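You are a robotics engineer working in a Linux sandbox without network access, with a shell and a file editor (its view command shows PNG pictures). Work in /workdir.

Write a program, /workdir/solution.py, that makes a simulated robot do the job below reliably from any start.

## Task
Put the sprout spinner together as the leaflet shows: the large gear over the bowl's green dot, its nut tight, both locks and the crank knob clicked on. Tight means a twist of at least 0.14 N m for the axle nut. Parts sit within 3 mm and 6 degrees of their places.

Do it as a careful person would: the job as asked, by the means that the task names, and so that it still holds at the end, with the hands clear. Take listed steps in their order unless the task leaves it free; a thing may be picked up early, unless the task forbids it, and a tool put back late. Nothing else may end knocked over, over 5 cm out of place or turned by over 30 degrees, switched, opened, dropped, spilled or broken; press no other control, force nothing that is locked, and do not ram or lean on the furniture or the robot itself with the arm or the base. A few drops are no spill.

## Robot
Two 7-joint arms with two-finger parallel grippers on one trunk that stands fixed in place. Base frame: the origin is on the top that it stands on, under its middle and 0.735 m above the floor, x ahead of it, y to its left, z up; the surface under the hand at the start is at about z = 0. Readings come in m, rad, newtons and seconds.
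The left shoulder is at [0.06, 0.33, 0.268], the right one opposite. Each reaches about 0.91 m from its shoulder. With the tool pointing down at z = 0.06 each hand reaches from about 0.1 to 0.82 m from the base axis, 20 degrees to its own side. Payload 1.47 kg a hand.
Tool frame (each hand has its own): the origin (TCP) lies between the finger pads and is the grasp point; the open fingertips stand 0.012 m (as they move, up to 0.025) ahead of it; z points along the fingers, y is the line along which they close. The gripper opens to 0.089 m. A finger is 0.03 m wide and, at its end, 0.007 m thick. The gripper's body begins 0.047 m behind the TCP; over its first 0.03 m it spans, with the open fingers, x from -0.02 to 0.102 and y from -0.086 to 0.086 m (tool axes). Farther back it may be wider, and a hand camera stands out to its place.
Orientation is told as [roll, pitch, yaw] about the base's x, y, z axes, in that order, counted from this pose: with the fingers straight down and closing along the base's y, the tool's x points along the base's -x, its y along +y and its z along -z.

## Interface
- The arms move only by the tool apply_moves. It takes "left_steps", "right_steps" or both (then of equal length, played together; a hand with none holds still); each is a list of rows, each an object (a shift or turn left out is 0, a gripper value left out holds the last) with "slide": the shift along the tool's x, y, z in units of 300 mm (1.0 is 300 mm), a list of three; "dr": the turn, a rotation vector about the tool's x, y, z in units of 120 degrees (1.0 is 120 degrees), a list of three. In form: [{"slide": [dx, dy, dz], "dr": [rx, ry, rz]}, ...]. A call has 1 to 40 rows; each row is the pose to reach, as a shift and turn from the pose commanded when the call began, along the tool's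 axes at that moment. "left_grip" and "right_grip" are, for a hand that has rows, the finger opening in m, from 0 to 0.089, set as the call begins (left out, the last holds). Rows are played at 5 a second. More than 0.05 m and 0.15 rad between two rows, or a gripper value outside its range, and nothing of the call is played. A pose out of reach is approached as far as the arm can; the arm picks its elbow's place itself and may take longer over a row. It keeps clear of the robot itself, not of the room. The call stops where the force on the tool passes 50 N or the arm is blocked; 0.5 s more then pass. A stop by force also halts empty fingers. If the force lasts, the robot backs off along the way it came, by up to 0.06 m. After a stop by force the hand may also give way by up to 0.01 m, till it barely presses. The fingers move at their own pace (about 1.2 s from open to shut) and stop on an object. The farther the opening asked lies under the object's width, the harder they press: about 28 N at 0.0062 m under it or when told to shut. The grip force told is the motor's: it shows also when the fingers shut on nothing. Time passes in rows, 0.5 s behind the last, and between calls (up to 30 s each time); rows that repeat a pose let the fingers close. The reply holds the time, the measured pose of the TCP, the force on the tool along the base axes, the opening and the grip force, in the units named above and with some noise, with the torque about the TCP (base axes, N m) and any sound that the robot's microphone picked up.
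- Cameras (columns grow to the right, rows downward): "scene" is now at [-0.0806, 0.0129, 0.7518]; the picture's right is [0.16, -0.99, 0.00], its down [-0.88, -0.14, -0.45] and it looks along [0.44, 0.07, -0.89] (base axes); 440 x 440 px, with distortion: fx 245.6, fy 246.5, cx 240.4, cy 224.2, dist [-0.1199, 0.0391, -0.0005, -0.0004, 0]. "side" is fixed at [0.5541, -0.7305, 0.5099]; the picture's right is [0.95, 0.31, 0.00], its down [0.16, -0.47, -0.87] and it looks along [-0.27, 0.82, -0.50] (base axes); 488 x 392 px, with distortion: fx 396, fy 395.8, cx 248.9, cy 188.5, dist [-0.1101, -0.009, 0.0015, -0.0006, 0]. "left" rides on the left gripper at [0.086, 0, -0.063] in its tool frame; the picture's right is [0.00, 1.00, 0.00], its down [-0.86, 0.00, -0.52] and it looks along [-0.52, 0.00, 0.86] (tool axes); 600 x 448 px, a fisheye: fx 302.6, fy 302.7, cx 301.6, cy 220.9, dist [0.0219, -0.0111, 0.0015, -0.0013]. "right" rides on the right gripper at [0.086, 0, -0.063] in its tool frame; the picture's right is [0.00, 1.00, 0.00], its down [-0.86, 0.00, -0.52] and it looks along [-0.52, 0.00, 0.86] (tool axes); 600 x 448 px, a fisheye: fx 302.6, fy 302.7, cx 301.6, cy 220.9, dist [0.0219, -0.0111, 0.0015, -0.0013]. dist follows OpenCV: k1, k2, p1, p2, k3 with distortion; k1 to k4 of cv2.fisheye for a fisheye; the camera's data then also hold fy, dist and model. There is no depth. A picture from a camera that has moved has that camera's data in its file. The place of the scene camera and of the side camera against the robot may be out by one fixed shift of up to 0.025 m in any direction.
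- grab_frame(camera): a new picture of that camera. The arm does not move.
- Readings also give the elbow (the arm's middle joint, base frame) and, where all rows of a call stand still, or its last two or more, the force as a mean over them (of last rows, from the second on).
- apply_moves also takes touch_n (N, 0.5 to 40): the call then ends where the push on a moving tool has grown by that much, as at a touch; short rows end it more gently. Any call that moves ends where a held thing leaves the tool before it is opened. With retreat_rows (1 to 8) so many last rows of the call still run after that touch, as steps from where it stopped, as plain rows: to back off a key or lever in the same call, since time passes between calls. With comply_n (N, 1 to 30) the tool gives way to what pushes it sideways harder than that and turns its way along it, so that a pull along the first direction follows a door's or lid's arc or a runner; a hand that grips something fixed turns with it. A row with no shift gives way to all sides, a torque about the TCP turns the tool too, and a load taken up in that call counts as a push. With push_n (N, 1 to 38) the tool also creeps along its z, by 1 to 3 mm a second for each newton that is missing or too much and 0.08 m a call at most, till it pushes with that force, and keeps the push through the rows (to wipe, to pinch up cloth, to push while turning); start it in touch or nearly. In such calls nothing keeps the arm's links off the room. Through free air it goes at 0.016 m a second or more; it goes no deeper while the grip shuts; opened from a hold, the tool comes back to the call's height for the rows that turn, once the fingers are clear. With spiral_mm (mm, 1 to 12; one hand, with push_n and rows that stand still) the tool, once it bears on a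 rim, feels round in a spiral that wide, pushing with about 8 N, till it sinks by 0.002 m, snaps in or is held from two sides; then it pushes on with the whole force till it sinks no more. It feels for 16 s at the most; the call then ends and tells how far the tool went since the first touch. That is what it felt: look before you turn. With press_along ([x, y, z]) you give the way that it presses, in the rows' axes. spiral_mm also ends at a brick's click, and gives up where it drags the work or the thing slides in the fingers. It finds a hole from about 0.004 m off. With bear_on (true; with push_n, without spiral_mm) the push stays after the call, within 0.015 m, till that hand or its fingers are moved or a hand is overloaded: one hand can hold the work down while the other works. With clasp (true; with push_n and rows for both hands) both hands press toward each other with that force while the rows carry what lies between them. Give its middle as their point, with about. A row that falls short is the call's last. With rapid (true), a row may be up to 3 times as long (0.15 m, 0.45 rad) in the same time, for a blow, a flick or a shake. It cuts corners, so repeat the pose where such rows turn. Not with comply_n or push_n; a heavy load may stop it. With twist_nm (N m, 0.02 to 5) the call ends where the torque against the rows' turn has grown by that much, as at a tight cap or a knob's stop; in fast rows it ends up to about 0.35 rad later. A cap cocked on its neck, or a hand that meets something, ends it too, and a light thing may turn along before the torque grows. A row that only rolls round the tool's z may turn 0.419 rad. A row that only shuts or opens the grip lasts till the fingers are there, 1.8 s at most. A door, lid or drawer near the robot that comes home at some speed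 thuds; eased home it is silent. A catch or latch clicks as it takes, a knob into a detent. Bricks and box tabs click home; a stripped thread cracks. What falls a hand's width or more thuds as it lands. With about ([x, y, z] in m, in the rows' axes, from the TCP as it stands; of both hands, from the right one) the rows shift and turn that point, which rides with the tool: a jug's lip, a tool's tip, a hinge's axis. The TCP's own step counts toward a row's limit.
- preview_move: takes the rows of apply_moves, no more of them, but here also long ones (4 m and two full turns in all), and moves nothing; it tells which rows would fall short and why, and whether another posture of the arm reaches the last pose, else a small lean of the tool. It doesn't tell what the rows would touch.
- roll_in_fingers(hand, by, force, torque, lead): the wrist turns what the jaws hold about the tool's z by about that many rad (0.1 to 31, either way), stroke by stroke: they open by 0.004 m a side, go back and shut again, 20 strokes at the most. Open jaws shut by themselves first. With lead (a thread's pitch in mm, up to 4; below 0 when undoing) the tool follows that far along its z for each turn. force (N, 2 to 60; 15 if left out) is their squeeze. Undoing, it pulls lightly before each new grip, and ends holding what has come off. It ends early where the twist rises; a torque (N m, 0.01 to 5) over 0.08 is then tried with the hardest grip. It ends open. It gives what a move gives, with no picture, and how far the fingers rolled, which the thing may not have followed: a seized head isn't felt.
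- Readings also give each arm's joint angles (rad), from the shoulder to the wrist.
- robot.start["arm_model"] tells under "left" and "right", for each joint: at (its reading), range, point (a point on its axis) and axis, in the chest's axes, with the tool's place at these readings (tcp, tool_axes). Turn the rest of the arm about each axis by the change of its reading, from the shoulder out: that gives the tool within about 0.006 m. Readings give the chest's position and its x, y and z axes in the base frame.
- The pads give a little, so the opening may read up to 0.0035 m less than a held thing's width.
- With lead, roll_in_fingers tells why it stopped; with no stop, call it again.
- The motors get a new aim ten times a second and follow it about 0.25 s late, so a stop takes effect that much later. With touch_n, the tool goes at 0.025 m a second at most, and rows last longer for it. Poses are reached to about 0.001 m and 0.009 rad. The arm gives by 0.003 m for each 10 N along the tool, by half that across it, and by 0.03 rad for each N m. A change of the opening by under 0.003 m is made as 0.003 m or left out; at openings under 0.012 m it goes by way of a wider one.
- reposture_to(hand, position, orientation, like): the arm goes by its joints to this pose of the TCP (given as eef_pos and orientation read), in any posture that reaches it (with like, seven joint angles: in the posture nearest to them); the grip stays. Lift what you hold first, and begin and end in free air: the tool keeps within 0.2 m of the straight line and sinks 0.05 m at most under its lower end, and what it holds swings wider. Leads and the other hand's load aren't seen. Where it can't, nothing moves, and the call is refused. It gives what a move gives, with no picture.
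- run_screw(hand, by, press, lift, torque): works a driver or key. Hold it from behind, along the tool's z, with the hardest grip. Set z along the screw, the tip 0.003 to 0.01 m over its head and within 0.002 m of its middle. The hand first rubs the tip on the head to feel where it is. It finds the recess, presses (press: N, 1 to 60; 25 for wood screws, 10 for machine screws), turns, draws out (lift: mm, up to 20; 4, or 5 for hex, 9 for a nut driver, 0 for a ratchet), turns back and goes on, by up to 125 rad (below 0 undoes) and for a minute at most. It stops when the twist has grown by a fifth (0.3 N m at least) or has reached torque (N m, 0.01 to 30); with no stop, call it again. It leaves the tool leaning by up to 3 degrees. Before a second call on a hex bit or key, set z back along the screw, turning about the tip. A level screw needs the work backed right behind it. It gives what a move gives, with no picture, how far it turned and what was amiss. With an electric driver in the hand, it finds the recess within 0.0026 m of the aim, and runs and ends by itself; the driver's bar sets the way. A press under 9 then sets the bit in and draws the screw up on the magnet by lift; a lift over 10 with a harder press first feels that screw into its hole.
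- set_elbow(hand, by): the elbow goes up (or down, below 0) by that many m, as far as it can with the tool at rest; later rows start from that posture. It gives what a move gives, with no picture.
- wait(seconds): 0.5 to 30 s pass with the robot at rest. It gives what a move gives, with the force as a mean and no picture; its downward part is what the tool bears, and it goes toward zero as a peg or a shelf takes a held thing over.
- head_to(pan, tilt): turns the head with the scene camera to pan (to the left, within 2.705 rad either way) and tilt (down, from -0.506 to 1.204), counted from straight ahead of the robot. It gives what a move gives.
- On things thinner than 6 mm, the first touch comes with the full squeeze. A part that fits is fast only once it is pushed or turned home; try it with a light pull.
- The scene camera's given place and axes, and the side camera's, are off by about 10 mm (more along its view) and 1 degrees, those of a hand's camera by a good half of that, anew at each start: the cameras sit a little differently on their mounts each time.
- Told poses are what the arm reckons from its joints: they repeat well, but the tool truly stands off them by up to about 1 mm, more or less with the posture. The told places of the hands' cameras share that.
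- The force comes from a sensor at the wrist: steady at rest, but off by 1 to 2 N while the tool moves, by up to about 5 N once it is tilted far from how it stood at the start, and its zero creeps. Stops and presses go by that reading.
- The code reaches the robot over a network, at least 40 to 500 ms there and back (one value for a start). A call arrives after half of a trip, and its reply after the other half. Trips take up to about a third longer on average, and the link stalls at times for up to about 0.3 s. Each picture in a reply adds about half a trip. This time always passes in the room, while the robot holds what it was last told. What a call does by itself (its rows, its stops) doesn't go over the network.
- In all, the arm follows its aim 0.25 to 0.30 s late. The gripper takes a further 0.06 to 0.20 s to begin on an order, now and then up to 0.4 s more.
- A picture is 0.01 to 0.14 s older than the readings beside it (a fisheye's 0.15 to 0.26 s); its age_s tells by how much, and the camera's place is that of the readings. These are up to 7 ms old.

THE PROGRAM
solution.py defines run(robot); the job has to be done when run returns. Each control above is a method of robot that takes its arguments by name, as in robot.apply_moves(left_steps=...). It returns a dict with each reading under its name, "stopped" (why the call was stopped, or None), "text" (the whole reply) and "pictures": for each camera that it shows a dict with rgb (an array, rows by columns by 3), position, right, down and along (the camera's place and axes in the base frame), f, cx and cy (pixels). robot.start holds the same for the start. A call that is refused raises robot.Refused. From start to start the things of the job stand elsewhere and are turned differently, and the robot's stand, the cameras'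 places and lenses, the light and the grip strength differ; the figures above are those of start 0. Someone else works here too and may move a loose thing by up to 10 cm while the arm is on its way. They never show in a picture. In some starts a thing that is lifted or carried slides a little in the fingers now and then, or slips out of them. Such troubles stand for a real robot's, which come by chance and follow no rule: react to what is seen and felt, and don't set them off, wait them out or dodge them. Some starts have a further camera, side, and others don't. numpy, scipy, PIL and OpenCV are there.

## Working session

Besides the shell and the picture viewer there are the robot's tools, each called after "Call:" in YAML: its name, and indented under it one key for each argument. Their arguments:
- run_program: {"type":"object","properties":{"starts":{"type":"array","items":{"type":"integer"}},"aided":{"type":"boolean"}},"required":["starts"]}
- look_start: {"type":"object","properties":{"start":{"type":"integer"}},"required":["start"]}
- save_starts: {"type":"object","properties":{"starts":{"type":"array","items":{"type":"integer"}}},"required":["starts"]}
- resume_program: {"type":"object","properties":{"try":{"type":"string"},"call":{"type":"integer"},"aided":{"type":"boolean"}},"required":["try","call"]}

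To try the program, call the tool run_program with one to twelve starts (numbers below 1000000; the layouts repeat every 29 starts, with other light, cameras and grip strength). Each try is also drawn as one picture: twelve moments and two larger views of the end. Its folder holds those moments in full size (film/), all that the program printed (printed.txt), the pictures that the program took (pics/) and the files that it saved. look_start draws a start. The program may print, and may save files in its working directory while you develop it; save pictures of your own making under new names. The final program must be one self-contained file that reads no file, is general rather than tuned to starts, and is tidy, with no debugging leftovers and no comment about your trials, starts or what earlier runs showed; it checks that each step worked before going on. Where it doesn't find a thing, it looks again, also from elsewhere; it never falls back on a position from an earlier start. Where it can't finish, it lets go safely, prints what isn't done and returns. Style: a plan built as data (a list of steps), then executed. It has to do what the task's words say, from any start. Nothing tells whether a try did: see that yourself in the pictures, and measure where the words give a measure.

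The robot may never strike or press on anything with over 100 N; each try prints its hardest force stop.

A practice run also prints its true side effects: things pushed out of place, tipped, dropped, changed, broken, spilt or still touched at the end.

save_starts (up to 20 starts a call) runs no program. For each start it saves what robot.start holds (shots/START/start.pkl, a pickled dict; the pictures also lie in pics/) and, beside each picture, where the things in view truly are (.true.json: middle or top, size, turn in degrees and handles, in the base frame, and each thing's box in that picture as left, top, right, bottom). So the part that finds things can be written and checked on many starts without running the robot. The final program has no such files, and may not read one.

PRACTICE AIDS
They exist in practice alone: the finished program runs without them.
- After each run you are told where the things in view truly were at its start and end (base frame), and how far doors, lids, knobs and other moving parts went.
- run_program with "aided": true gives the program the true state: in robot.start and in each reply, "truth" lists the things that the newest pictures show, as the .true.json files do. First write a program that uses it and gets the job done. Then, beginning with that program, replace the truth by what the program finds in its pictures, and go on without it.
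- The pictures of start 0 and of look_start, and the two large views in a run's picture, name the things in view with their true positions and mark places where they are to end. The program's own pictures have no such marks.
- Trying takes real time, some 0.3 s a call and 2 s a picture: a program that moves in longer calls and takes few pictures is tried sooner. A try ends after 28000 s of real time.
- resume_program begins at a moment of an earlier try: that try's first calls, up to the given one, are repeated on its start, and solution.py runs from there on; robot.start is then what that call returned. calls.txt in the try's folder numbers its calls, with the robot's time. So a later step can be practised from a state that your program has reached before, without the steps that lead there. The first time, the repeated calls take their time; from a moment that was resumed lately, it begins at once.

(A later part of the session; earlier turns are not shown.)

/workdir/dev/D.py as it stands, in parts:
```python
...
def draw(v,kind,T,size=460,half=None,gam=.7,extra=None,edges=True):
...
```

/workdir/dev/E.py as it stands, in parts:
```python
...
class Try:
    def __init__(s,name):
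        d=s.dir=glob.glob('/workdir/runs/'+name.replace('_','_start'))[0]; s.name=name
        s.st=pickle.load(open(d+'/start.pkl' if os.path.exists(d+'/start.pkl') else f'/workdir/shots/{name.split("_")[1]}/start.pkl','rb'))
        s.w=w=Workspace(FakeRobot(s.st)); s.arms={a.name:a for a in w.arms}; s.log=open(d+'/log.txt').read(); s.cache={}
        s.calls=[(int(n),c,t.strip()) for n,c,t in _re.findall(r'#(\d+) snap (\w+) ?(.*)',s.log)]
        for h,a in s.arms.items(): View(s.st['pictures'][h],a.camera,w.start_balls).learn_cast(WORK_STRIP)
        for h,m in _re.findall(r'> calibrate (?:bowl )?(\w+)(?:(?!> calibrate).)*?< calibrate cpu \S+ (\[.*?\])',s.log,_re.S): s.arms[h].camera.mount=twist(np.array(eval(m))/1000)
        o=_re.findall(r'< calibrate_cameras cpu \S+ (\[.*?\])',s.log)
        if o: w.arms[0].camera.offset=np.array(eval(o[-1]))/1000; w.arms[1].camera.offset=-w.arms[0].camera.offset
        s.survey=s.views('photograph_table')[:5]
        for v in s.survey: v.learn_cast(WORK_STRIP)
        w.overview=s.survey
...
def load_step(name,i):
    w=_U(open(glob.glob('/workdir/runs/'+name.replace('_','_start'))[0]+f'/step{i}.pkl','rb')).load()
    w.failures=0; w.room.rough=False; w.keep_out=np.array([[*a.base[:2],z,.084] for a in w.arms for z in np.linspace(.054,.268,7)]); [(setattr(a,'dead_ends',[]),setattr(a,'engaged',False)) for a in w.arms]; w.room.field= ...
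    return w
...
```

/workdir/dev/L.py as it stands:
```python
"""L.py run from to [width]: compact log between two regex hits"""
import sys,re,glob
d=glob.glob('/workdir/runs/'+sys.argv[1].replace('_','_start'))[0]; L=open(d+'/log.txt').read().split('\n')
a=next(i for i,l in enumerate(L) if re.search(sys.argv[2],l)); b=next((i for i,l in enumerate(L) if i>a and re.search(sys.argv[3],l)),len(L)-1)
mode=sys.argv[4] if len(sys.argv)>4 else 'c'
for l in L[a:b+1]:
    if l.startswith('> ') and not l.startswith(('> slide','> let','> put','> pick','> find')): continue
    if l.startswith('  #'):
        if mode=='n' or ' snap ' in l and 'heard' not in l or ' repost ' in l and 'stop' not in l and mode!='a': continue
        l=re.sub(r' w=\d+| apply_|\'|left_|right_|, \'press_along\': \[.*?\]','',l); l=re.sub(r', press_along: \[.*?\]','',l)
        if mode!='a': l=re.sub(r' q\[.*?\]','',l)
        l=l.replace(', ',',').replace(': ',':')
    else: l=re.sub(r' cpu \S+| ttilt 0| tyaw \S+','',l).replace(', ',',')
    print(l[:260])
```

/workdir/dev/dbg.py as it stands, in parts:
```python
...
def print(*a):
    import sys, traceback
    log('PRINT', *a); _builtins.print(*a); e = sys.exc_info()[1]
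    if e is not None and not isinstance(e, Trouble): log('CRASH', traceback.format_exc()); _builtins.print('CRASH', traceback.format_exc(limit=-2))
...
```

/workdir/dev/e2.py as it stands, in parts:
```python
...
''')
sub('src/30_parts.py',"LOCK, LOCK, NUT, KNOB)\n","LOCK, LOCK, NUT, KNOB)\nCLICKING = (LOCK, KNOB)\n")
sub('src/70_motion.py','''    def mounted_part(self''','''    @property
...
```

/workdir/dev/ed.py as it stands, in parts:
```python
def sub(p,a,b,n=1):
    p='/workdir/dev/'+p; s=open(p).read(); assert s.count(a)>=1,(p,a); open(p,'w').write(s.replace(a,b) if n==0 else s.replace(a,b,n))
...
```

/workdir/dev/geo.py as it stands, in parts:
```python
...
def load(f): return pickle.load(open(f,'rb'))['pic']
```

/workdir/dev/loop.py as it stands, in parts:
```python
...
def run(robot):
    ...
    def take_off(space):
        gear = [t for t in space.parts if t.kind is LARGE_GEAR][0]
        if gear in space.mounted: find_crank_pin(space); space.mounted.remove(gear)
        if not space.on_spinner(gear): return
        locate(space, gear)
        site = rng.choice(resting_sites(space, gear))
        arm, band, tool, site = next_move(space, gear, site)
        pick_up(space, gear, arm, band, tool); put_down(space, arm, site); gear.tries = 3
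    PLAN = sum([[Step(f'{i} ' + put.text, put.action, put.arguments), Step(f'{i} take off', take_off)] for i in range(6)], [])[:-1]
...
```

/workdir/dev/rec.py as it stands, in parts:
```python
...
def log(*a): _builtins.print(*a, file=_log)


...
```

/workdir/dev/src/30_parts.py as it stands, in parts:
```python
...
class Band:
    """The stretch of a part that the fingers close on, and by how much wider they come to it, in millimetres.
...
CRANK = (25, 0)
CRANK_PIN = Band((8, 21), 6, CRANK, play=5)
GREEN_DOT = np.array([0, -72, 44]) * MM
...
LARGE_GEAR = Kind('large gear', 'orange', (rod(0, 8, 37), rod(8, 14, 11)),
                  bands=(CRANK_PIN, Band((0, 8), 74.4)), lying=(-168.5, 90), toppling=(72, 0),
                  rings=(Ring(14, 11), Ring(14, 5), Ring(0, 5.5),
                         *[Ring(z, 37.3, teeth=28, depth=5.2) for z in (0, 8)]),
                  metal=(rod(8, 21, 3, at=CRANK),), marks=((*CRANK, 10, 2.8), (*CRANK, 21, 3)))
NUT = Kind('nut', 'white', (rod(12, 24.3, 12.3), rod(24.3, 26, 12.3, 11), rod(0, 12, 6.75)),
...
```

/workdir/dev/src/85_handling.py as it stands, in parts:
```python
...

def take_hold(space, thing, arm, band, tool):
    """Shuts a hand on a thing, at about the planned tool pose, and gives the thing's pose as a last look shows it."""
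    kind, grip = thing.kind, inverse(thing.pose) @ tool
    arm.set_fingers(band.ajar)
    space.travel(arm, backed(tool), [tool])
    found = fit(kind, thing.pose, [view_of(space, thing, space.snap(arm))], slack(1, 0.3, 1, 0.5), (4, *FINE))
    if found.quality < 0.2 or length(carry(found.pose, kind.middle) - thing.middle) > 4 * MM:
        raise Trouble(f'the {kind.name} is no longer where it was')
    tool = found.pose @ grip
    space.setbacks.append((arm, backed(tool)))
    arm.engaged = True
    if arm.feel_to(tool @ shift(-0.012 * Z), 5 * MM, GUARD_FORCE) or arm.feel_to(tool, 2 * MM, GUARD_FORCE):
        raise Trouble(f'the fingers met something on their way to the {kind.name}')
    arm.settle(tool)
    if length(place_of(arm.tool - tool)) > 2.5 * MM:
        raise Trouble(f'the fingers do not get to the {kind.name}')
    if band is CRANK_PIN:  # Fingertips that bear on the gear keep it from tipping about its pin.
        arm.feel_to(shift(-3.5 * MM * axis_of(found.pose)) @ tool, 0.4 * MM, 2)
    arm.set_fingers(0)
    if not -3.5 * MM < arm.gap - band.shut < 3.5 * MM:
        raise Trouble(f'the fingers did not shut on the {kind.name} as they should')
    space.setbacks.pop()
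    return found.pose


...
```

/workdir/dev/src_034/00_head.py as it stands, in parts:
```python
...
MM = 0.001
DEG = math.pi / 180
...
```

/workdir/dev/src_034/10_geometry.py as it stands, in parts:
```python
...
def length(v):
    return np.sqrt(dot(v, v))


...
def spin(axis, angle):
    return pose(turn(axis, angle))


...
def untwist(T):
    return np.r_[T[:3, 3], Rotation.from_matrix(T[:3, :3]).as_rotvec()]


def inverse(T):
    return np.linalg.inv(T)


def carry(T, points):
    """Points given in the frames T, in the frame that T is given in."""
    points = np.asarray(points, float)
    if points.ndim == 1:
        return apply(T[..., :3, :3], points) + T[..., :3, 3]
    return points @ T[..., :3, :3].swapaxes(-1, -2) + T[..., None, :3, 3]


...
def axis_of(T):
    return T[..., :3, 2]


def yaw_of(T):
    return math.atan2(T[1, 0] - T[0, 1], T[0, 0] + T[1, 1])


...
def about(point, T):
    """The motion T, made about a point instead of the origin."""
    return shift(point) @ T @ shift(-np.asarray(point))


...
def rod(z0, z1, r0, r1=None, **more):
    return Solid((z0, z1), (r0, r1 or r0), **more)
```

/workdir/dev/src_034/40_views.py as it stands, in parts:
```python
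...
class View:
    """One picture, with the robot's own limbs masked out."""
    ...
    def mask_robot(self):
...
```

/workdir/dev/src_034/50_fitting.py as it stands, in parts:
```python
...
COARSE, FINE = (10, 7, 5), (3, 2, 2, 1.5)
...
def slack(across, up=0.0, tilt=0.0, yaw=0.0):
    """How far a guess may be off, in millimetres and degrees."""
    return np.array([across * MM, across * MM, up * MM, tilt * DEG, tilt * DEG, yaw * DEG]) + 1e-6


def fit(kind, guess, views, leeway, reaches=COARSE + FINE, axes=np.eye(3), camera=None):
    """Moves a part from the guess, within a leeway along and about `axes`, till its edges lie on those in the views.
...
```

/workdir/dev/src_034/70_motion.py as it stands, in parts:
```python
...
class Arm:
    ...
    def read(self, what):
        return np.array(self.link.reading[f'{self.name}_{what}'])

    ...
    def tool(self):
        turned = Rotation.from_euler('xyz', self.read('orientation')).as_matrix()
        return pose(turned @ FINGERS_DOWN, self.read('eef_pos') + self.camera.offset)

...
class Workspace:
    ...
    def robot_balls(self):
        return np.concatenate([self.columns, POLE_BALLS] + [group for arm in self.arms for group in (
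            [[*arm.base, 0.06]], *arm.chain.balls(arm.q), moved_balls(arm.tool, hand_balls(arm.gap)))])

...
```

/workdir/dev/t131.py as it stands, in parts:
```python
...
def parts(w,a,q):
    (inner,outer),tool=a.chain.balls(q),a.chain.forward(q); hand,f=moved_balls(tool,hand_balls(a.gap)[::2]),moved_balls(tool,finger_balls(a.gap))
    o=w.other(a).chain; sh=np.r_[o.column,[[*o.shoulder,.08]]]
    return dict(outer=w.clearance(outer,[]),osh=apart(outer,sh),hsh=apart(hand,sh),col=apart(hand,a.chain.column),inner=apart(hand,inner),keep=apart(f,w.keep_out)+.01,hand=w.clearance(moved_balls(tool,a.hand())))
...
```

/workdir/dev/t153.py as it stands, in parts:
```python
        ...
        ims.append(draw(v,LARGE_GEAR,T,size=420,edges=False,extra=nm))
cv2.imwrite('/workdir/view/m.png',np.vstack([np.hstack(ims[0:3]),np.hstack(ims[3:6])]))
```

```bash
cd /workdir/dev; python L.py 037_130 "STEP 0" "STEP 1 " c | cut -c1-230; python L.py 037_130 "STEP 10" "END" c | cut -c1-200 | sed -n 5,60p
```

```text
=== STEP 0 0 large gear onto the axle call 0 t=452
< best_nearby q 0.48 large gear mid[131.7,-575.2,10.9] tilt 9.0 yaw 72.2 ERR[-0.8,-0.2,-1.7] ttilt 9
< best_nearby q 0.55 large gear mid[131.4,-575.4,11.6] tilt 8.8 yaw 72.2 ERR[-1.2,-0.4,-0.9] ttilt 9
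< locate large gear mid[131.4,-575.4,11.6] tilt 8.8 yaw 72.2 ERR[-1.2,-0.4,-0.9] ttilt 9
< next_move right a-23 u7 d1.0 t14 SEAT
> pick_up large gear right
  #5 t=469.9 {steps:1,grip:0.011} p[156.2,-576.2,92.2] F[0.2,0.3,-0.4] M[-0.05,0.05,0.01] gap 10.3
  #8 t=474.1 {steps:12,touch_n:6} p[139.5,-554.0,56.7] F[0.7,0.7,0.3] M[-0.1,0.1,0.03] gap 10.3
  #9 t=476.3 {steps:8,touch_n:6} p[136.8,-552.5,44.4] F[0.5,0.9,-0.2] M[-0.13,0.08,0.03] gap 10.3
  #10 t=477.3 {steps:2} p[136.7,-552.4,45.6] F[0.5,0.7,-0.1] M[-0.1,0.07,0.03] gap 10.3
  #11 t=478.3 {steps:2} p[136.6,-552.4,45.6] F[0.3,0.7,-0.1] M[-0.1,0.05,0.02] gap 10.3
  #12 t=480.5 {steps:12,touch_n:2} p[136.7,-552.3,43.5] F[0.2,0.6,0.1] M[-0.1,0.03,0.02] gap 10.3 stopped in row 8 (right hand):the force on the tool changed by as much as was asked; the commanded pose now lies on the rows line,as
  #13 t=481.7 {steps:1,grip:0.0} p[136.6,-552.2,43.4] F[0.3,0.6,0.2] M[-0.06,0.07,0.01] gap 6.9
  #14 t=482.9 {steps:3,touch_n:12} p[137.6,-552.8,51.5] F[0.4,0.5,-0.8] M[-0.07,0.08,0.02] gap 6.9
  #15 t=485.5 {steps:10,touch_n:12} p[135.7,-552.2,93.8] F[0.3,0.7,-0.5] M[-0.1,0.05,0.02] gap 6.9
< pick_up q 0.66 seen 1.00 large gear mid[130.8,-575.1,62.1] tilt 8.8 yaw 71.9 ERR[-1.8,-0.1,49.5] ttilt 9
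AIM ERROR 0
< check_hold q 0.17 seen 0.33 far 0.26 change [0.0,-0.0,0.0,0.0,0.0,0.0] large gear mid[235.5,-190.3,141.8] tilt 0.2 yaw 111.1 ERR[-2.5,0.7,-0.7] ttilt 1
< check_spinner True q 0.81 seen 0.30 lid mid[281.5,-200.2,100.0] tilt 0.0 yaw -99.4 ERR[-1.5,-1.2,-0.0]
> slide_on large gear right
  #19 t=490.7 {steps:2} p[227.4,-168.7,172.5] F[0.5,0.3,-0.4] M[-0.03,0.09,0.0] gap 6.9
  #20 t=492.3 {steps:5,touch_n:6} p[227.2,-167.8,156.9] F[0.4,0.6,-0.3] M[-0.07,0.07,0.03] gap 6.9
  #21 t=493.3 {steps:2} p[227.6,-167.9,156.9] F[0.3,0.7,-0.3] M[-0.08,0.05,0.03] gap 6.9
  #22 t=494.3 {steps:2} p[227.8,-167.9,156.6] F[0.4,0.4,-0.6] M[-0.06,0.09,0.01] gap 6.9
  #23 t=498.6 {steps:31,touch_n:3} p[227.4,-168.2,141.1] F[0.8,0.7,-0.5] M[-0.09,0.14,0.02] gap 6.9 stopped in row 19 (right hand):the force on the tool changed by as much as was asked; the commanded pose now lies on the rows line
  #24 t=500.4 {steps:6,push_n:3.4} p[227.5,-168.1,140.3] F[0.0,2.8,2.7] M[-0.02,0.09,0.0] gap 6.9
  #25 t=503.0 {steps:10,push_n:3.4} p[225.5,-168.2,140.0] F[-0.7,1.9,2.7] M[-0.02,0.1,-0.02] gap 6.9
  #26 t=505.6 {steps:10,push_n:3.4} p[223.4,-169.3,133.3] F[0.1,2.9,0.3] M[0.03,0.12,0.02] gap 6.9
  #27 t=507.4 {steps:6,push_n:3.4} p[223.4,-169.3,128.4] F[-0.1,3.3,0.4] M[0.0,0.08,0.04] gap 6.9
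  #28 t=509.2 {steps:6,push_n:3.4} p[223.6,-169.2,126.8] F[0.2,3.0,2.4] M[-0.04,0.09,0.01] gap 6.9
  #29 t=511.1 {steps:6,push_n:3.4} p[223.5,-169.2,126.7] F[-1.2,2.4,5.7] M[-0.06,0.05,0.02] gap 6.9
< slide_on True short -1.1 off [-0.6,0.3]
  #30 t=512.9 {steps:6,push_n:7.4} p[223.6,-169.2,126.7] F[-1.9,1.4,8.9] M[-0.05,0.1,0.0] gap 6.9
> let_go right
  #31 t=514.3 {steps:1,grip:0.011} p[223.5,-169.2,127.0] F[0.3,1.0,0.9] M[-0.1,0.08,0.02] gap 10.8
  #32 t=517.8 {steps:14,touch_n:12} p[245.2,-157.7,183.3] F[0.7,0.3,-0.2] M[-0.05,0.13,-0.01] gap 10.8
  #33 t=519.8 {steps:1,grip:0.0888} p[245.3,-157.7,183.9] F[0.9,0.3,-0.2] M[-0.05,0.16,-0.01] gap 88.8
   refine q 0.66 seen 0.86 large gear mid[235.8,-192.0,96.5] tilt 0.3 yaw 121.5 ERR[-0.2,-0.1,-1.0]
< inspect large gear mid[234.5,-191.9,97.0] tilt 0.0 yaw 121.5 ERR[-1.5,0.1,-0.5]
=== STEP 1 0 take off call 39 t=529
< next_move left a-0 u-3 d4.5 t0 SEAT
> pick_up large gear left
  #340 t=1075.0 {steps:1,grip:0.011} p[267.9,14.1,96.4] F[0.2,-0.2,0.5] M[0.02,0.01,-0.01] gap 10.8
  #343 t=1079.4 {steps:12,touch_n:6} p[274.7,38.3,56.6] F[0.3,0.2,0.3] M[-0.03,0.05,-0.02] gap 10.8
  #344 t=1081.4 {steps:7,touch_n:6} p[273.8,39.0,45.0] F[0.1,0.3,0.3] M[-0.05,0.01,-0.01] gap 10.8
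  #345 t=1082.4 {steps:2} p[274.9,38.3,45.1] F[0.1,0.4,0.3] M[-0.06,0.02,-0.01] gap 10.8
  #346 t=1083.4 {steps:2} p[273.8,38.8,44.9] F[0.4,0.2,0.3] M[-0.03,0.06,-0.01] gap 10.8
  #347 t=1085.6 {steps:11,touch_n:2} p[273.9,38.9,43.0] F[0.6,0.5,0.5] M[-0.08,0.06,0.0] gap 10.8 stopped in row 8 (left hand):the force on the tool changed by as much as was asked; the commanded pose
  #348 t=1086.8 {steps:1,grip:0.0} p[274.0,38.7,43.0] F[0.4,0.3,0.2] M[-0.04,0.07,-0.01] gap 6.9
  #349 t=1088.0 {steps:3,touch_n:12} p[274.1,38.6,50.9] F[0.7,0.0,0.0] M[0.0,0.1,-0.01] gap 6.9
  #350 t=1090.6 {steps:10,touch_n:12} p[274.0,39.0,93.3] F[0.3,0.4,-0.1] M[-0.06,0.04,-0.01] gap 6.9
< pick_up q 0.68 seen 1.00 large gear mid[250.3,30.0,67.1] tilt 0.5 yaw 25.8 ERR[0.2,1.0,49.6]
AIM ERROR 2.0
< check_hold q 0.50 seen 0.66 far 0.25 change [-0.0,-0.1,0.2,-0.2,-0.0,0.0] large gear mid[234.6,-190.8,141.9] tilt 0.4 yaw 46.1 ERR[0.5,0.2,0.4]
< check_spinner True q 0.63 seen 0.60 lid mid[280.6,-199.4,100.1] tilt 0.0 yaw -100.4 ERR[-2.4,-0.4,0.1]
> slide_on large gear left
  #354 t=1094.8 {steps:2} p[253.7,-176.5,168.1] F[0.4,0.0,0.2] M[0.0,0.06,-0.01] gap 6.9
  #355 t=1096.5 {steps:5,touch_n:6} p[252.9,-176.0,151.9] F[0.4,0.2,0.1] M[-0.03,0.05,-0.01] gap 6.9
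  #356 t=1100.3 {steps:31,touch_n:3} p[253.2,-176.4,137.5] F[0.5,0.0,0.6] M[-0.02,0.06,0.0] gap 6.9 stopped in row 16 (left hand):the force on the tool changed by as much as was asked; the commanded p
  #357 t=1102.1 {steps:6,push_n:4.1} p[253.5,-176.7,137.3] F[0.4,1.1,3.8] M[-0.05,0.11,-0.02] gap 6.9
  #358 t=1104.7 {steps:10,push_n:4.1} p[252.2,-175.5,137.0] F[0.6,0.6,4.1] M[0.0,0.09,-0.01] gap 6.9
  #359 t=1107.4 {steps:10,push_n:4.1} p[251.3,-173.8,137.2] F[0.7,0.6,3.7] M[-0.07,0.11,-0.01] gap 6.9
  #360 t=1110.0 {steps:10,push_n:4.1} p[252.7,-176.0,136.9] F[1.4,0.2,3.6] M[-0.1,0.05,0.01] gap 6.9
  #361 t=1112.6 {steps:10,push_n:4.1} p[254.4,-177.7,137.1] F[0.2,1.2,3.3] M[-0.11,0.13,-0.01] gap 6.9
  #362 t=1115.2 {steps:10,push_n:4.1} p[255.6,-179.3,136.7] F[0.9,0.8,3.2] M[-0.03,0.13,-0.01] gap 6.9
  #363 t=1117.8 {steps:10,push_n:4.1} p[253.5,-176.8,136.9] F[1.3,0.1,3.1] M[-0.1,0.09,0.0] gap 7.1
  #364 t=1126.9 {steps:6,push_n:10.1,spiral_mm:4} p[251.0,-172.7,122.5] F[0.0,0.5,1.6] M[-0.05,0.05,-0.02] gap 6.9 the left tool went since the first touch:[-0.0024,0.004,-0.0143] stopped in row 6 (le
  #365 t=1128.7 {steps:6,push_n:4.1} p[251.1,-173.1,122.4] F[-0.2,1.2,3.0] M[-0.01,0.03,-0.03] gap 6.9
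< slide_on True short -0.6 off [-2.0,3.2]
  #366 t=1130.5 {steps:6,push_n:8.1} p[251.4,-173.2,122.4] F[-1.2,3.5,8.2] M[0.07,0.05,-0.04] gap 6.9
> let_go left
  #367 t=1132.5 {steps:1,grip:0.011} p[251.4,-173.1,122.7] F[0.3,0.4,1.2] M[-0.07,0.03,-0.02] gap 11.3
  #368 t=1135.9 {steps:14,touch_n:12} p[251.3,-173.5,183.7] F[0.4,0.3,0.5] M[-0.04,0.05,-0.01] gap 10.8
  #369 t=1137.7 {steps:1,grip:0.0888} p[251.3,-173.5,183.5] F[0.5,0.2,0.3] M[-0.03,0.07,-0.02] gap 88.3
> find_spinner
   refine q 0.68 seen 0.67 lid mid[280.1,-195.1,100.1] tilt 0.1 yaw 85.2 ERR[-0.9,-0.1,0.1]
   refine q 0.67 seen 0.87 large gear mid[232.1,-191.6,96.3] tilt 0.5 yaw 50.5 ERR[-0.9,-0.5,-1.2]
< inspect large gear mid[232.3,-191.1,97.0] tilt 0.0 yaw 50.5 ERR[-0.7,-0.1,-0.5]
=== END t=1158 wall 1759
```

```bash
cd /workdir/dev; cat > t157.py <<'EOF'
from E import *
import re as _re
d='/workdir/runs/037_start130'; log=open(d+'/log.txt').read().split('=== STEP 3')[0]
ks=[(int(n),c,t) for n,c,t in _re.findall(r'#(\d+) snap (\w+) ?(.*)',log)]; print(ks)
ims=[]
for k,c,t in [x for x in ks if x[2] in ('take_hold','mount','put_down')][:6]:
    x=pickle.load(open(f'{d}/v{k:04d}.pkl','rb')); im=np.ascontiguousarray(x['pic']['rgb'][120:400,160:440,::-1]); im=cv2.resize(im,(420,420),interpolation=cv2.INTER_CUBIC); cv2.putText(im,f'{k} {t}',(3,15),0,.5,(0,255,255),1); ims.append(im)
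cv2.imwrite('/workdir/view/m.png',np.vstack([np.hstack(ims[:3]),np.hstack(ims[3:6])]))
EOF
python t157.py
```

```text
[(2, 'right', 'locate'), (4, 'right', 'locate'), (7, 'right', 'take_hold'), (18, 'right', 'mount'), (36, 'left', 'inspect'), (39, 'right', 'inspect'), (42, 'left', 'find_crank_pin'), (44, 'left', 'locate'), (47, 'right', 'locate'), (51, 'left', 'take_hold'), (62, 'left', 'put_down'), (70, 'right', 'locate'), (74, 'left', 'locate'), (77, 'left', 'take_hold'), (88, 'left', 'mount'), (99, 'right', 'inspect'), (102, 'left', 'inspect')]
```

View /workdir/view/m.png

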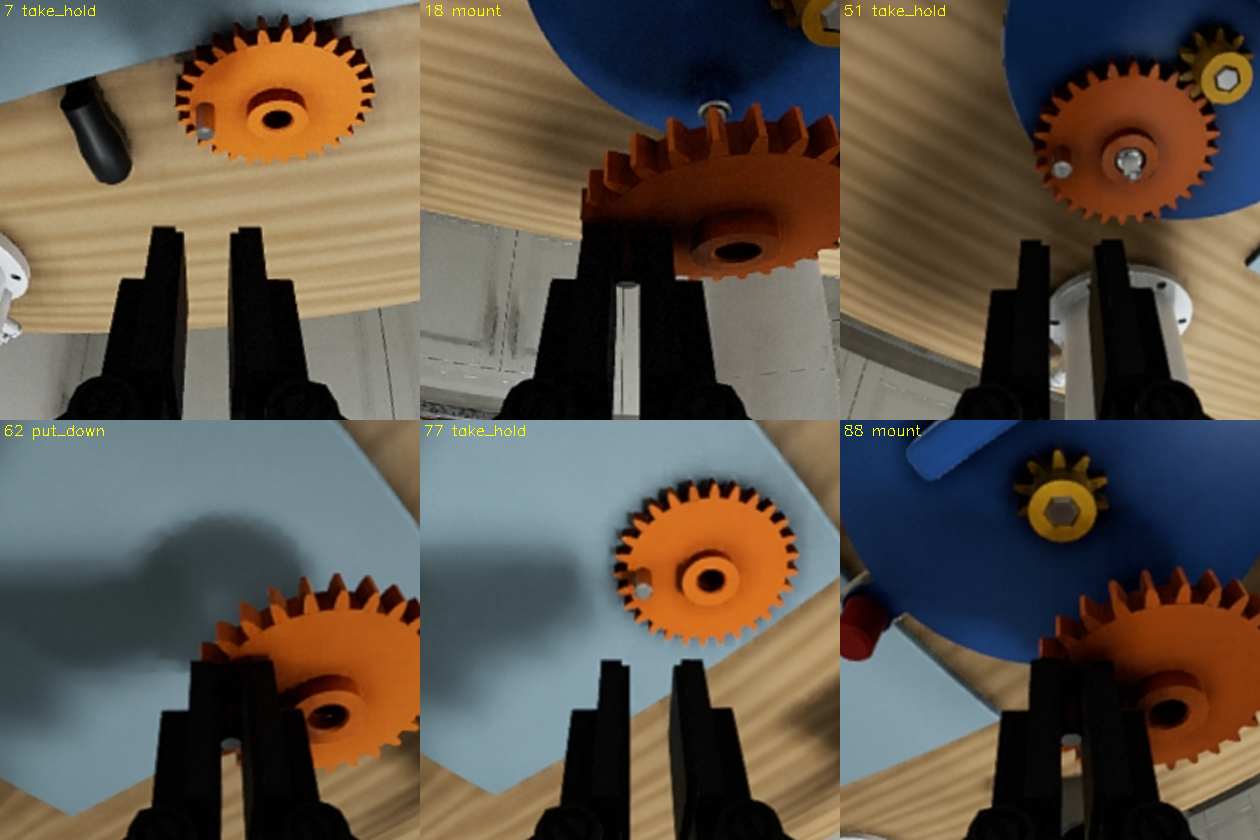

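```bash
cd /workdir/dev; sed -n 1,135p src/50_fitting.py; cat > t158.py <<'EOF'
from E import *
np.set_printoptions(precision=2,suppress=True,linewidth=200)
def held_view(run,ck,k):
    w=load_step(ck,9); x=pickle.load(open(f'/workdir/runs/{run}/v{k:04d}.pkl','rb')); w.link.reading=x['read']; a=w.arms[x['cam']=='right']
    v=View(x['pic'],a.camera,w.robot_balls()); i,h=x['state']['loads'][x['cam']=='right']; a.load=w.parts[i]; a.hold=h; a.load.pose=a.tool@h; a.band=CRANK_PIN
    return w,a,v,x
if __name__=='__main__':
    w,a,v,x=held_view('037_start130','029_130',18); T=a.load.pose; ims=[draw(v,LARGE_GEAR,T,size=600)]
    print([ (t['centre'],t['yaw']) for t in x['truth'] if t['name']=='large gear'], yaw_of(T)/DEG)
    best=None
    for y in range(-12,13,3):
        G=T@about(np.r_[CRANK,0]*MM,spin(Z,y*DEG)); f=fit(LARGE_GEAR,G,[v],slack(1,1,1,2),(4,*FINE)); d=untwist(inverse(T)@f.pose); print(y,round(f.quality,2),round(f.share_seen,2),d[:3]*1000,d[3:]/DEG)
        if not best or f.quality>best.quality: best=f
    ims.append(draw(v,LARGE_GEAR,best.pose,size=600)); cv2.imwrite('/workdir/view/m.png',np.hstack(ims))
EOF
python t158.py
```

```text
# ---------------------------------------------------------------- fitting shapes to pictures

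PROFILE_STEP = 0.5
VIEW_PLAY, BLUR_PIXELS = 0.5 * MM, 0.5
COARSE, FINE = (10, 7, 5), (3, 2, 2, 1.5)


def solid_outline(solid, eye):
    """Points on a solid's outline as seen from the eye, and the stretch of outline that each stands for."""
    rims, outs = solid.rims
    facing = dot(outs + Z * (solid.r[0] - solid.r[1]) / (solid.z[1] - solid.z[0]), eye - rims[0])
    points, stretches = [], []
    for rim, end_shows in zip(rims, (eye[2] < rims[0, 0, 2], eye[2] > rims[1, 0, 2])):
        on_outline = (facing > 0) != end_shows
        points.append(rim[on_outline])
        stretches.append((np.roll(rim, -1, 0) - np.roll(rim, 1, 0))[on_outline] / 2)
    count = math.ceil(math.sqrt(solid.z[1] - solid.z[0]))
    for i in np.flatnonzero((facing > 0) != np.roll(facing > 0, 1)):
        low, high = rims[:, i] + (rims[:, i - 1] - rims[:, i]) * facing[i] / (facing[i] - facing[i - 1])
        points.append(low + (high - low) * (np.arange(count)[:, None] + 0.5) / count)
        stretches.append(np.tile((high - low) / count, (count, 1)))
    return np.concatenate(points), np.concatenate(stretches)


class Edges:
    """Where a part at a given pose should show edges in a view, and where the picture has them.

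    A wide search takes only the outline. A narrow one adds the rings, with real teeth in place of a gear's outline.
    """

    def __init__(self, kind, T, view, reach):
        eye = carry(inverse(T), view.eye)
        rings = [ring for ring in kind.rings if reach <= 4 and (
            not ring.teeth or reach <= 3 and unit(eye - ring.centre)[2] * (1 if ring.z else -1) > 0.45)]
        solids = kind.solids[any(ring.teeth for ring in rings):]
        pieces = [(*solid_outline(s, eye), s.rims[0].mean((0, 1)), True) for s in solids]
        pieces += [(*ring.outline, ring.centre, False) for ring in rings]
        points, stretches = (np.concatenate([piece[i] for piece in pieces]) for i in (0, 1))
        centres, outer = (np.repeat([piece[i] for piece in pieces], [len(piece[0]) for piece in pieces], 0)
                          for i in (2, 3))
        uv, ahead, inside = view.project(carry(T, np.stack([points, points + 0.01 * stretches, centres])))
        normal = unit((ahead - uv)[:, ::-1] * [1, -1])
        normal *= np.where(dot(normal, uv - inside) < 0, -1, 1)[:, None]
        shows = sample(view.silhouette(kind.solids, T), uv + 2 * normal) == 0
        shows[~outer] = kind.shows(points[~outer], eye)
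        keep = shows & (sample(view.seen, uv) > 0.99)
        self.view, self.points = view, carry(T, points[keep])
        self.uv, self.normal, self.outer = uv[keep], normal[keep], outer[keep]
        self.pixels, self.expected = 100 * length(ahead - uv)[keep], 100 * length(ahead - uv)[shows].sum()
        self.teeth = bool(kind.teeth)
        self.colour = view.colour(kind.colour, round(4 * MM * view.scale(place_of(T))) * self.teeth)

    def evidence(self, contrast, step):
        """How much like the part's edge it is, if the picture has this contrast and its colour ends this much."""
        sharp = contrast / (contrast + 0.12)
        outline = 0.8 * step if self.teeth else sharp * (0.35 + 0.9 * np.maximum(step, -0.3))
        return np.where(self.outer[:, None], outline, sharp)

    def slid(self, shifts, blur):
        """The evidence for all edges together, within `blur` pixels, after each of these shifts in the picture."""
        inner, outer = (self.uv[:, None] + side * blur * self.normal[:, None] + shifts for side in (-1, 1))
        a, b = sample(self.view.smooth, inner), sample(self.view.smooth, outer)
        contrast = length(a - b) / ((a + b).mean(-1) + 60)
        return self.pixels @ self.evidence(contrast, sample(self.colour, inner) - sample(self.colour, outer))

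    def search(self, reach):
        along = np.arange(-reach - 3, reach + 3.01, PROFILE_STEP)
        uv = self.uv[:, None] + along[:, None] * self.normal[:, None]
        aside = self.normal[:, None, ::-1] * [1, -1]
        rgb = sum(sample(self.view.smooth, uv + k * aside) for k in (-1.2, 0, 1.2)) / 3
        slope = length(rgb[:, 7:-5] - rgb[:, 5:-7]) / (rgb.mean((1, 2))[:, None] + 30)
        step = -ndimage.gaussian_filter1d(sample(self.colour, uv), 3, axis=1, order=1)[:, 6:-6] * 8
        signal = np.where(self.outer[:, None] & self.teeth, step, slope)
        evidence = self.evidence(slope, step) * (signal >= ndimage.maximum_filter1d(signal, 3, axis=1))
        along, rows = along[6:-6], np.arange(len(uv))
        best = np.clip(np.argmax(evidence * np.exp(-0.5 * (along / reach) ** 2), 1), 1, len(along) - 2)
        before, peak, after = (signal[rows, best + k] for k in (-1, 0, 1))
        between = np.clip(0.5 * (after - before) / np.maximum(2 * peak - before - after, 1e-6), -1, 1)
        self.offset = along[best] + PROFILE_STEP * between
        self.strength = np.maximum(evidence[rows, best], 0)
        self.match = self.strength * np.exp(-0.5 * (self.offset / 1.2) ** 2)

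    def gradient(self):
        """Pixels that each edge point moves outward for each metre that it moves along the base axes."""
        moved = self.view.project(self.points + 1e-5 * np.eye(3)[:, None])
        return dot(moved - self.uv, self.normal).T / 1e-5


@dataclass
class Fit:
    pose: np.ndarray
    quality: float = 0.0
    share_seen: float = 0.0


def slack(across, up=0.0, tilt=0.0, yaw=0.0):
    """How far a guess may be off, in millimetres and degrees."""
    return np.array([across * MM, across * MM, up * MM, tilt * DEG, tilt * DEG, yaw * DEG]) + 1e-6


def fit(kind, guess, views, leeway, reaches=COARSE + FINE, axes=np.eye(3), camera=None):
    """Moves a part from the guess, within a leeway along and about `axes`, till its edges lie on those in the views.

    `reaches` are the pixels searched in each round. A `camera`, if given, has its mount fitted too. Each of several
    views may see the part shifted a little, since the arms stand slightly off their told poses, and blur may make it
    look a little larger or smaller.
    """
    pivot, count = carry(guess, kind.middle), len(views)
    play = VIEW_PLAY * (0.4 if camera else 1) if count > 1 else 1e-6
    spreads = np.r_[leeway, [4 * MM] * 3, [0.01] * 3, [play] * 3 * count, BLUR_PIXELS]
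    prior = block_diag(axes, axes, np.eye(len(spreads) - 6)) / spreads
    prior = prior @ prior.T
    state = np.r_[np.zeros(6), untwist(camera.mount) if camera else np.zeros(6), np.zeros(3 * count + 1)]
    result = Fit(guess)
    for reach in reaches:
        edges = [Edges(kind, shift(own) @ result.pose, view, reach)
                 for view, own in zip(views, state[12:-1].reshape(-1, 3))]
        found = [e for e in edges if len(e.points)]
        if not found:
            return Fit(guess)
        jacobian = []
        for e in found:
            e.search(reach)
            g, lens = e.gradient(), e.view.frame[:3, :3]
            part = np.c_[g, np.cross(e.points - carry(result.pose, kind.middle), g)]
            mount = -np.c_[g @ lens, np.cross(e.points - e.view.eye, g) @ lens] * (e.view.camera is camera)
            jacobian.append(np.column_stack([part, mount, *(g * (other is e) for other in edges), e.outer]))
        jacobian = np.concatenate(jacobian)
        offset, strength, pixels, match = (np.concatenate([getattr(e, name) for e in found])
                                           for name in ('offset', 'strength', 'pixels', 'match'))
        change = np.zeros(len(state))
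        for spread in (reach, reach / 2.5, reach / 5):
            weight = strength ** 2 * pixels / 3 / (1 + ((offset - jacobian @ change) / spread) ** 2)
            weighted = jacobian.T * weight
            change = np.linalg.solve(weighted @ jacobian + prior, weighted @ offset - prior @ state)
[([0.238, -0.191, 0.146], 114.0)] 111.07562298993554
-12 0.28 0.28 [-0.58  4.61 -1.19] [  0.42   0.55 -12.  ]
-9 0.31 0.27 [-0.75  4.01 -0.36] [-0.03  0.3  -9.  ]
-6 0.37 0.28 [-1.21  2.   -0.31] [-0.09 -1.03 -5.99]
-3 0.38 0.32 [-1.45  0.44  0.06] [-0.18 -1.04 -3.01]
0 0.25 0.31 [-1.32  0.12 -0.27] [-0.07 -0.36  0.  ]
3 0.29 0.35 [-1.37 -0.85 -0.04] [-0.17 -0.55  2.98]
6 0.19 0.38 [-0.05 -2.67  0.13] [ 0.11 -0.03  6.  ]
9 0.16 0.42 [ 0.46 -3.61  0.31] [-0.01  0.12  9.  ]
12 0.15 0.47 [ 0.99 -4.46  0.69] [ 0.08  0.34 12.  ]
```

View /workdir/view/m.png

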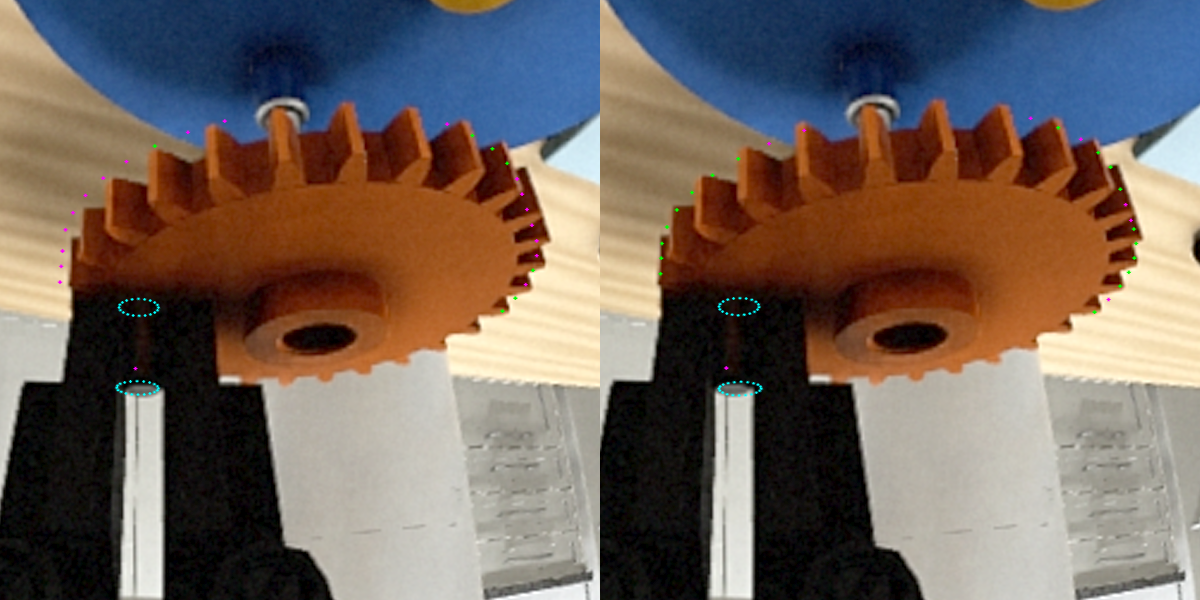

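```bash
cd /workdir/dev; cat src/40_views.py; sed -n 135,146p src/50_fitting.py
```

```text
# ---------------------------------------------------------------- pictures

WOOD = np.array([0.21, -0.27])
CHROMA_BINS = np.arange(-1, 1.01, 0.02)

# How much a pixel has each colour, from its log red/green (a) and log blue/green (b) against a grey thing.
COLOURS = {
    'wood': lambda a, b: ramp(a, 0.07, 0.12) * ramp(a, 0.55, 0.42) * ramp(b, -0.08, -0.14) * ramp(b, -0.72, -0.6),
    'board': lambda a, b: ramp(b - a, 0.14, 0.22) * ramp(b - a, 0.85, 0.65) * ramp(b, -0.02, 0.04),
    'blue': lambda a, b: ramp(b - a, 0.55, 0.95) * ramp(b, 0.15, 0.3),
    'green': lambda a, b: ramp(np.maximum(a, b), -0.1, -0.3),
    'yellow': lambda a, b: ramp(b + 1.6 * a, -0.08, -0.25) * ramp(a, -0.1, 0.05) * ramp(b, -0.15, -0.3),
    'orange': lambda a, b: ramp(a, 0.38, 0.6) * ramp(b, -0.25, -0.45) * ramp(a + 0.4 * b, 0, 0.15),
    'red': lambda a, b: ramp(a, 0.35, 0.7) * ramp(b + 0.25 * a, -0.2, 0.05),
    'white': lambda a, b: ramp(a, 0.16, 0.07) * ramp(b - a, 0.24, 0.1) * ramp(a, -0.18, -0.1),
    'black': lambda a, b: ramp(a - b, 0.5, 0.25) * ramp(a - b, -0.42, -0.26),
}


@dataclass(eq=False)
class Camera:
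    """What has been learnt about a camera: how it sits on its mount, how far its hand stands off the told place, and
    its colour cast."""
    mount: np.ndarray = field(default_factory=pose)
    offset: np.ndarray = field(default_factory=lambda: np.zeros(3))
    table_colours: np.ndarray = field(default_factory=lambda: np.zeros((len(CHROMA_BINS) - 1,) * 2))

    @property
    def cast(self):
        peak = np.unravel_index(ndimage.gaussian_filter(self.table_colours, 2).argmax(), self.table_colours.shape)
        return CHROMA_BINS[list(peak)] + 0.01 - WOOD


def sample(image, uv):
    uv = np.asarray(uv, np.float32)
    flat = uv.reshape(-1, uv.shape[-2], 2)
    values = cv2.remap(image, flat[..., 0], flat[..., 1], cv2.INTER_LINEAR)
    return values.reshape(uv.shape[:-1] + image.shape[2:])


def disk(radius):
    return cv2.getStructuringElement(cv2.MORPH_ELLIPSE, (2 * round(radius) + 1,) * 2)


def told_frame(picture):
    axes = Rotation.from_matrix(np.array([picture[k] for k in ('right', 'down', 'along')]).T)
    return pose(axes.as_matrix(), picture['position'])


class View:
    """One picture, with the robot's own limbs masked out."""

    def __init__(self, picture, camera, robot_balls):
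        self.camera, self.lens = camera, {k: v for k, v in picture.items() if k != 'rgb'}
        self.told = told_frame(picture)
        self.fisheye = picture.get('model') == 'fisheye'
        self.rgb = picture['rgb']
        self.smooth = cv2.GaussianBlur(self.rgb.astype(np.float32), (0, 0), 0.75)
        self.chroma = np.log((self.smooth[..., ::2] + 4) / (self.smooth[..., 1:2] + 4))
        self.robot_balls, self.maps = robot_balls, {}
        self.mask_robot()

    def mask_robot(self):
        balls, self.seen = self.robot_balls, np.ones(self.rgb.shape[:2], np.float32)
        rows, columns = np.indices(self.seen.shape)
        off_centre = np.hypot(columns - self.lens['cx'], rows - self.lens['cy']) / self.lens['f']
        if self.fisheye:
            self.seen[(off_centre > 1.07) | (rows > 0.86 * len(rows))] = 0
        local = carry(inverse(self.frame), balls[:, :3])
        ahead = local[:, 2] > np.maximum(1.5 * balls[:, 3], 0.4 * length(local))
        sizes = 1.2 * self.lens['f'] * balls[:, 3] / (length(local) if self.fisheye else local[:, 2]) + 2
        for (u, v), size in zip(self.project(balls[ahead, :3]), sizes[ahead]):
            cv2.circle(self.seen, (round(u), round(v)), round(size), 0, -1)
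        self.seen = cv2.erode(self.seen, disk(2), borderValue=0)

    @property
    def frame(self):
        return shift(self.camera.offset) @ self.told @ self.camera.mount

    @property
    def eye(self):
        return place_of(self.frame)

    def project(self, points):
        local = (points - self.eye) @ self.frame[:3, :3]
        aside = np.maximum(length(local[..., :2]), 1e-9)
        angle, k = np.arctan2(aside, local[..., 2]), self.lens['dist']
        if self.fisheye:
            radius = angle * np.polyval([k[3], k[2], k[1], k[0], 1], np.minimum(angle, 1.3) ** 2)
        else:
            slope = np.tan(np.minimum(angle, 1.5))
            radius = slope * np.polyval([k[4], k[1], k[0], 1], np.minimum(slope, 1.3) ** 2)
        focal, centre = [self.lens['f'], self.lens['fy']], [self.lens['cx'], self.lens['cy']]
        return local[..., :2] * (radius / aside)[..., None] * focal + centre

    def scale(self, point):
        """Pixels per metre at a point."""
        return self.lens['f'] / length(point - self.eye)

    def sees(self, points):
        return sample(self.seen, self.project(np.atleast_2d(points))) > 0.99

    def learn_cast(self, table_points):
        """Counts the warm colours on the table top; the commonest is the wood's."""
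        chroma = sample(self.chroma, self.project(table_points))[self.sees(table_points)]
        warm = chroma[chroma[:, 0] - chroma[:, 1] > 0.3]
        self.camera.table_colours += np.histogram2d(*warm.T, [CHROMA_BINS] * 2)[0]

    def colour(self, name, closing=0):
        """A map from 0 to 1 of a colour, with notches up to `closing` pixels in radius filled."""
        if (name, closing) not in self.maps:
            if closing:
                share = cv2.morphologyEx(self.colour(name), cv2.MORPH_CLOSE, disk(closing))
            elif name == 'dark':
                light = np.log(self.smooth.max(-1) + 4)
                darker = cv2.morphologyEx(light, cv2.MORPH_BLACKHAT, np.ones((71, 71)))
                share = ramp(darker, 0.5, 1.1) * ramp(light, 4.3, 3.8)
            elif name == 'bare':
                share = np.maximum(self.colour('wood'), self.colour('board'))
            else:
                paling = 1 - 0.5 * ramp(self.smooth[..., 1:2], 150, 230)
                share = COLOURS[name](*np.moveaxis(self.chroma - paling * self.camera.cast, -1, 0))
                share *= {'white': 1 - self.colour('dark'), 'black': self.colour('dark')}.get(name, 1)
            self.maps[name, closing] = share.astype(np.float32)
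        return self.maps[name, closing]

    def silhouette(self, solids, T, grow=0):
        mask = np.zeros(self.seen.shape, np.uint8)
        for solid in solids:
            uv = np.clip(self.project(carry(T, solid.rims[0].reshape(-1, 3))), -2000, 2000)
            cv2.fillConvexPoly(mask, cv2.convexHull((uv * 16).astype(np.int32)), 1, shift=4)
        return cv2.dilate(mask, disk(grow)) if grow else mask

    def without(self, hiders, window=None):
        """This view less the pixels that show these things, and less all outside the mouth of a `window` bowl."""
        view = copy.copy(self)
        view.seen = self.seen * self.silhouette([BOWL_MOUTH], window.pose) if window else self.seen.copy()
        for thing in hiders:
            view.seen[self.silhouette(thing.kind.solids + thing.kind.metal, thing.pose, 2) > 0] = 0
        return view
            change = np.linalg.solve(weighted @ jacobian + prior, weighted @ offset - prior @ state)
        state[:-1] += change[:-1]
        if camera:
            camera.mount = twist(state[6:12])
        result = Fit(about(pivot, twist(state[:6])) @ guess, match @ pixels / pixels.sum(),
                     pixels.sum() / sum(e.expected for e in edges))
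    return result


def scan(kind, guesses, views, step, reach=4):
    """Slides each guess over the table, by up to eight steps, and gives the pose whose edges suit the pictures best."""
    offsets = step * np.array([(x, y, 0) for x in range(-8, 9) for y in range(-8, 9) if math.hypot(x, y) <= 8])
```

```bash
cd /workdir/dev; cat > e1.py <<'EOF'
from ed import *
sub('src/40_views.py','''    def without(self, hiders, window=None):
''','''    def up_to(self, point):
        """This view with only those of the robot's limbs masked out that come nearer to the camera than a point."""
        view, balls = copy.copy(self), self.robot_balls
        view.robot_balls = balls[length(balls[:, :3] - self.eye) - balls[:, 3] < length(point - self.eye)]
        view.mask_robot()
        return view

    def without(self, hiders, window=None):
''')
sub('src/30_parts.py','CRANK_PIN = Band((8, 21), 6, CRANK, play=5)','CRANK_PIN = Band((8, 21), 6.9, CRANK, play=4.2)')
sub('src/30_parts.py','metal=(rod(8, 21, 3, at=CRANK),)','metal=(rod(8, 21, 3.4, at=CRANK),)')
EOF
python e1.py; cat > t159.py <<'EOF'
from t158 import *
import re as _re
log=open('/workdir/runs/037_start130/log.txt').read()
ks=[int(n) for n,c,t in _re.findall(r'#(\d+) snap (\w+) ?(.*)',log) if t in ('mount','put_down')]
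for k in ks[:6]:
    w,a,v,x=held_view('037_start130','029_130',k); T=a.load.pose; v=v.up_to(a.load.middle); tr=[t for t in x['truth'] if t['name']=='large gear'][0]
    closing=a.tool[:3,1]; axes=np.c_[np.cross(closing,axis_of(T)),closing,axis_of(T)]
    print(k,'true yaw',tr['yaw'],'model',round(yaw_of(T)/DEG,1),(carry(T,Z*.0105)-tr['centre'])*1000)
    for cl in (.1,.6):
      for nm,(aside,down,swing,re_) in dict(near=(.7,.8,1,(4,)),far=(1,4,4,(12,8,5))).items():
        f=fit(LARGE_GEAR,T,[v],np.array([aside,cl,down,.1,swing,2])*np.repeat([MM,DEG],3),(*re_,*FINE),axes); d=untwist(inverse(T)@f.pose); print('  ',cl,nm,round(f.quality,2),round(f.share_seen,2),d[:3]*1000,d[3:]/DEG)
        if k==18 and cl==.6 and nm=='near': cv2.imwrite('/workdir/view/m.png',np.hstack([draw(v,LARGE_GEAR,f.pose,size=600),cv2.resize(np.uint8(bgr(v)*(.4+.6*v.seen[...,None])),(804,600))]))
EOF
python t159.py
```

```text
18 true yaw 114.0 model 111.1 [-2.48  0.72 -0.74]
   0.1 near 0.25 0.87 [-0.01 -0.13 -0.23] [-1.51 -0.01  0.05]
   0.1 far 0.23 0.88 [-0.02 -1.71  0.62] [-2.64 -0.    0.02]
   0.6 near 0.29 0.87 [-1.44 -0.49 -0.42] [-1.2  -0.01 -0.01]
   0.6 far 0.32 0.86 [-1.53 -0.89  0.72] [-3.79 -0.01  0.24]
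62 true yaw 39.0 model 38.4 [ 0.56  0.38 -0.58]
   0.1 near 0.58 0.69 [-0.02  0.52  0.63] [-0.37 -0.   -0.11]
   0.1 far 0.22 0.66 [0.01 0.08 2.19] [-4.66  0.    0.37]
   0.6 near 0.58 0.69 [-0.26  0.79  0.41] [-0.17  0.   -0.08]
   0.6 far 0.24 0.66 [ 0.23 -0.42  2.57] [-4.49  0.    0.43]
88 true yaw 48.0 model 46.9 [-0.24  0.46  0.64]
   0.1 near 0.55 0.69 [-0.01  0.13 -0.57] [-0.24 -0.01 -0.1 ]
   0.1 far 0.25 0.67 [0.02 0.56 0.32] [-3.91 -0.01  0.55]
   0.6 near 0.56 0.69 [-0.19  0.32 -0.73] [-0.13 -0.02 -0.05]
   0.6 far 0.23 0.69 [-0.15 -0.4   0.66] [-3.16 -0.01 -0.46]
124 true yaw 13.0 model 13.1 [ 0.11  0.71 -0.47]
   0.1 near 0.57 0.71 [-0.03 -0.24 -0.18] [-0.22 -0.02 -0.49]
   0.1 far 0.2 0.67 [ 0.   -0.72  1.  ] [-5.13 -0.    0.74]
   0.6 near 0.59 0.71 [-0.38  0.14 -0.54] [ 0.07 -0.01 -0.47]
   0.6 far 0.19 0.67 [-0.05 -0.61  0.9 ] [-5.07 -0.    0.79]
153 true yaw 47.0 model 46.6 [-0.15  0.64  0.36]
   0.1 near 0.53 0.69 [-0.02 -0.09 -0.32] [-0.43 -0.01 -0.2 ]
   0.1 far 0.25 0.67 [0.01 0.19 0.78] [-3.77 -0.01  0.3 ]
   0.6 near 0.56 0.69 [-0.35  0.33 -0.67] [-0.19 -0.02 -0.19]
   0.6 far 0.23 0.69 [-0.18 -0.06 -0.12] [-1.18 -0.01 -0.23]
193 true yaw 26.0 model 25.8 [-0.18  1.39 -0.94]
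   0.1 near 0.56 0.69 [-0.05 -0.44  0.55] [ 0.04 -0.01 -0.68]
   0.1 far 0.22 0.67 [ 0.   -0.36  1.49] [-4.34  0.02  0.18]
   0.6 near 0.59 0.69 [-0.52  0.06  0.11] [ 0.4  -0.   -0.55]
   0.6 far 0.21 0.67 [ 0.11 -0.44  1.57] [-4.39  0.02  0.18]
```

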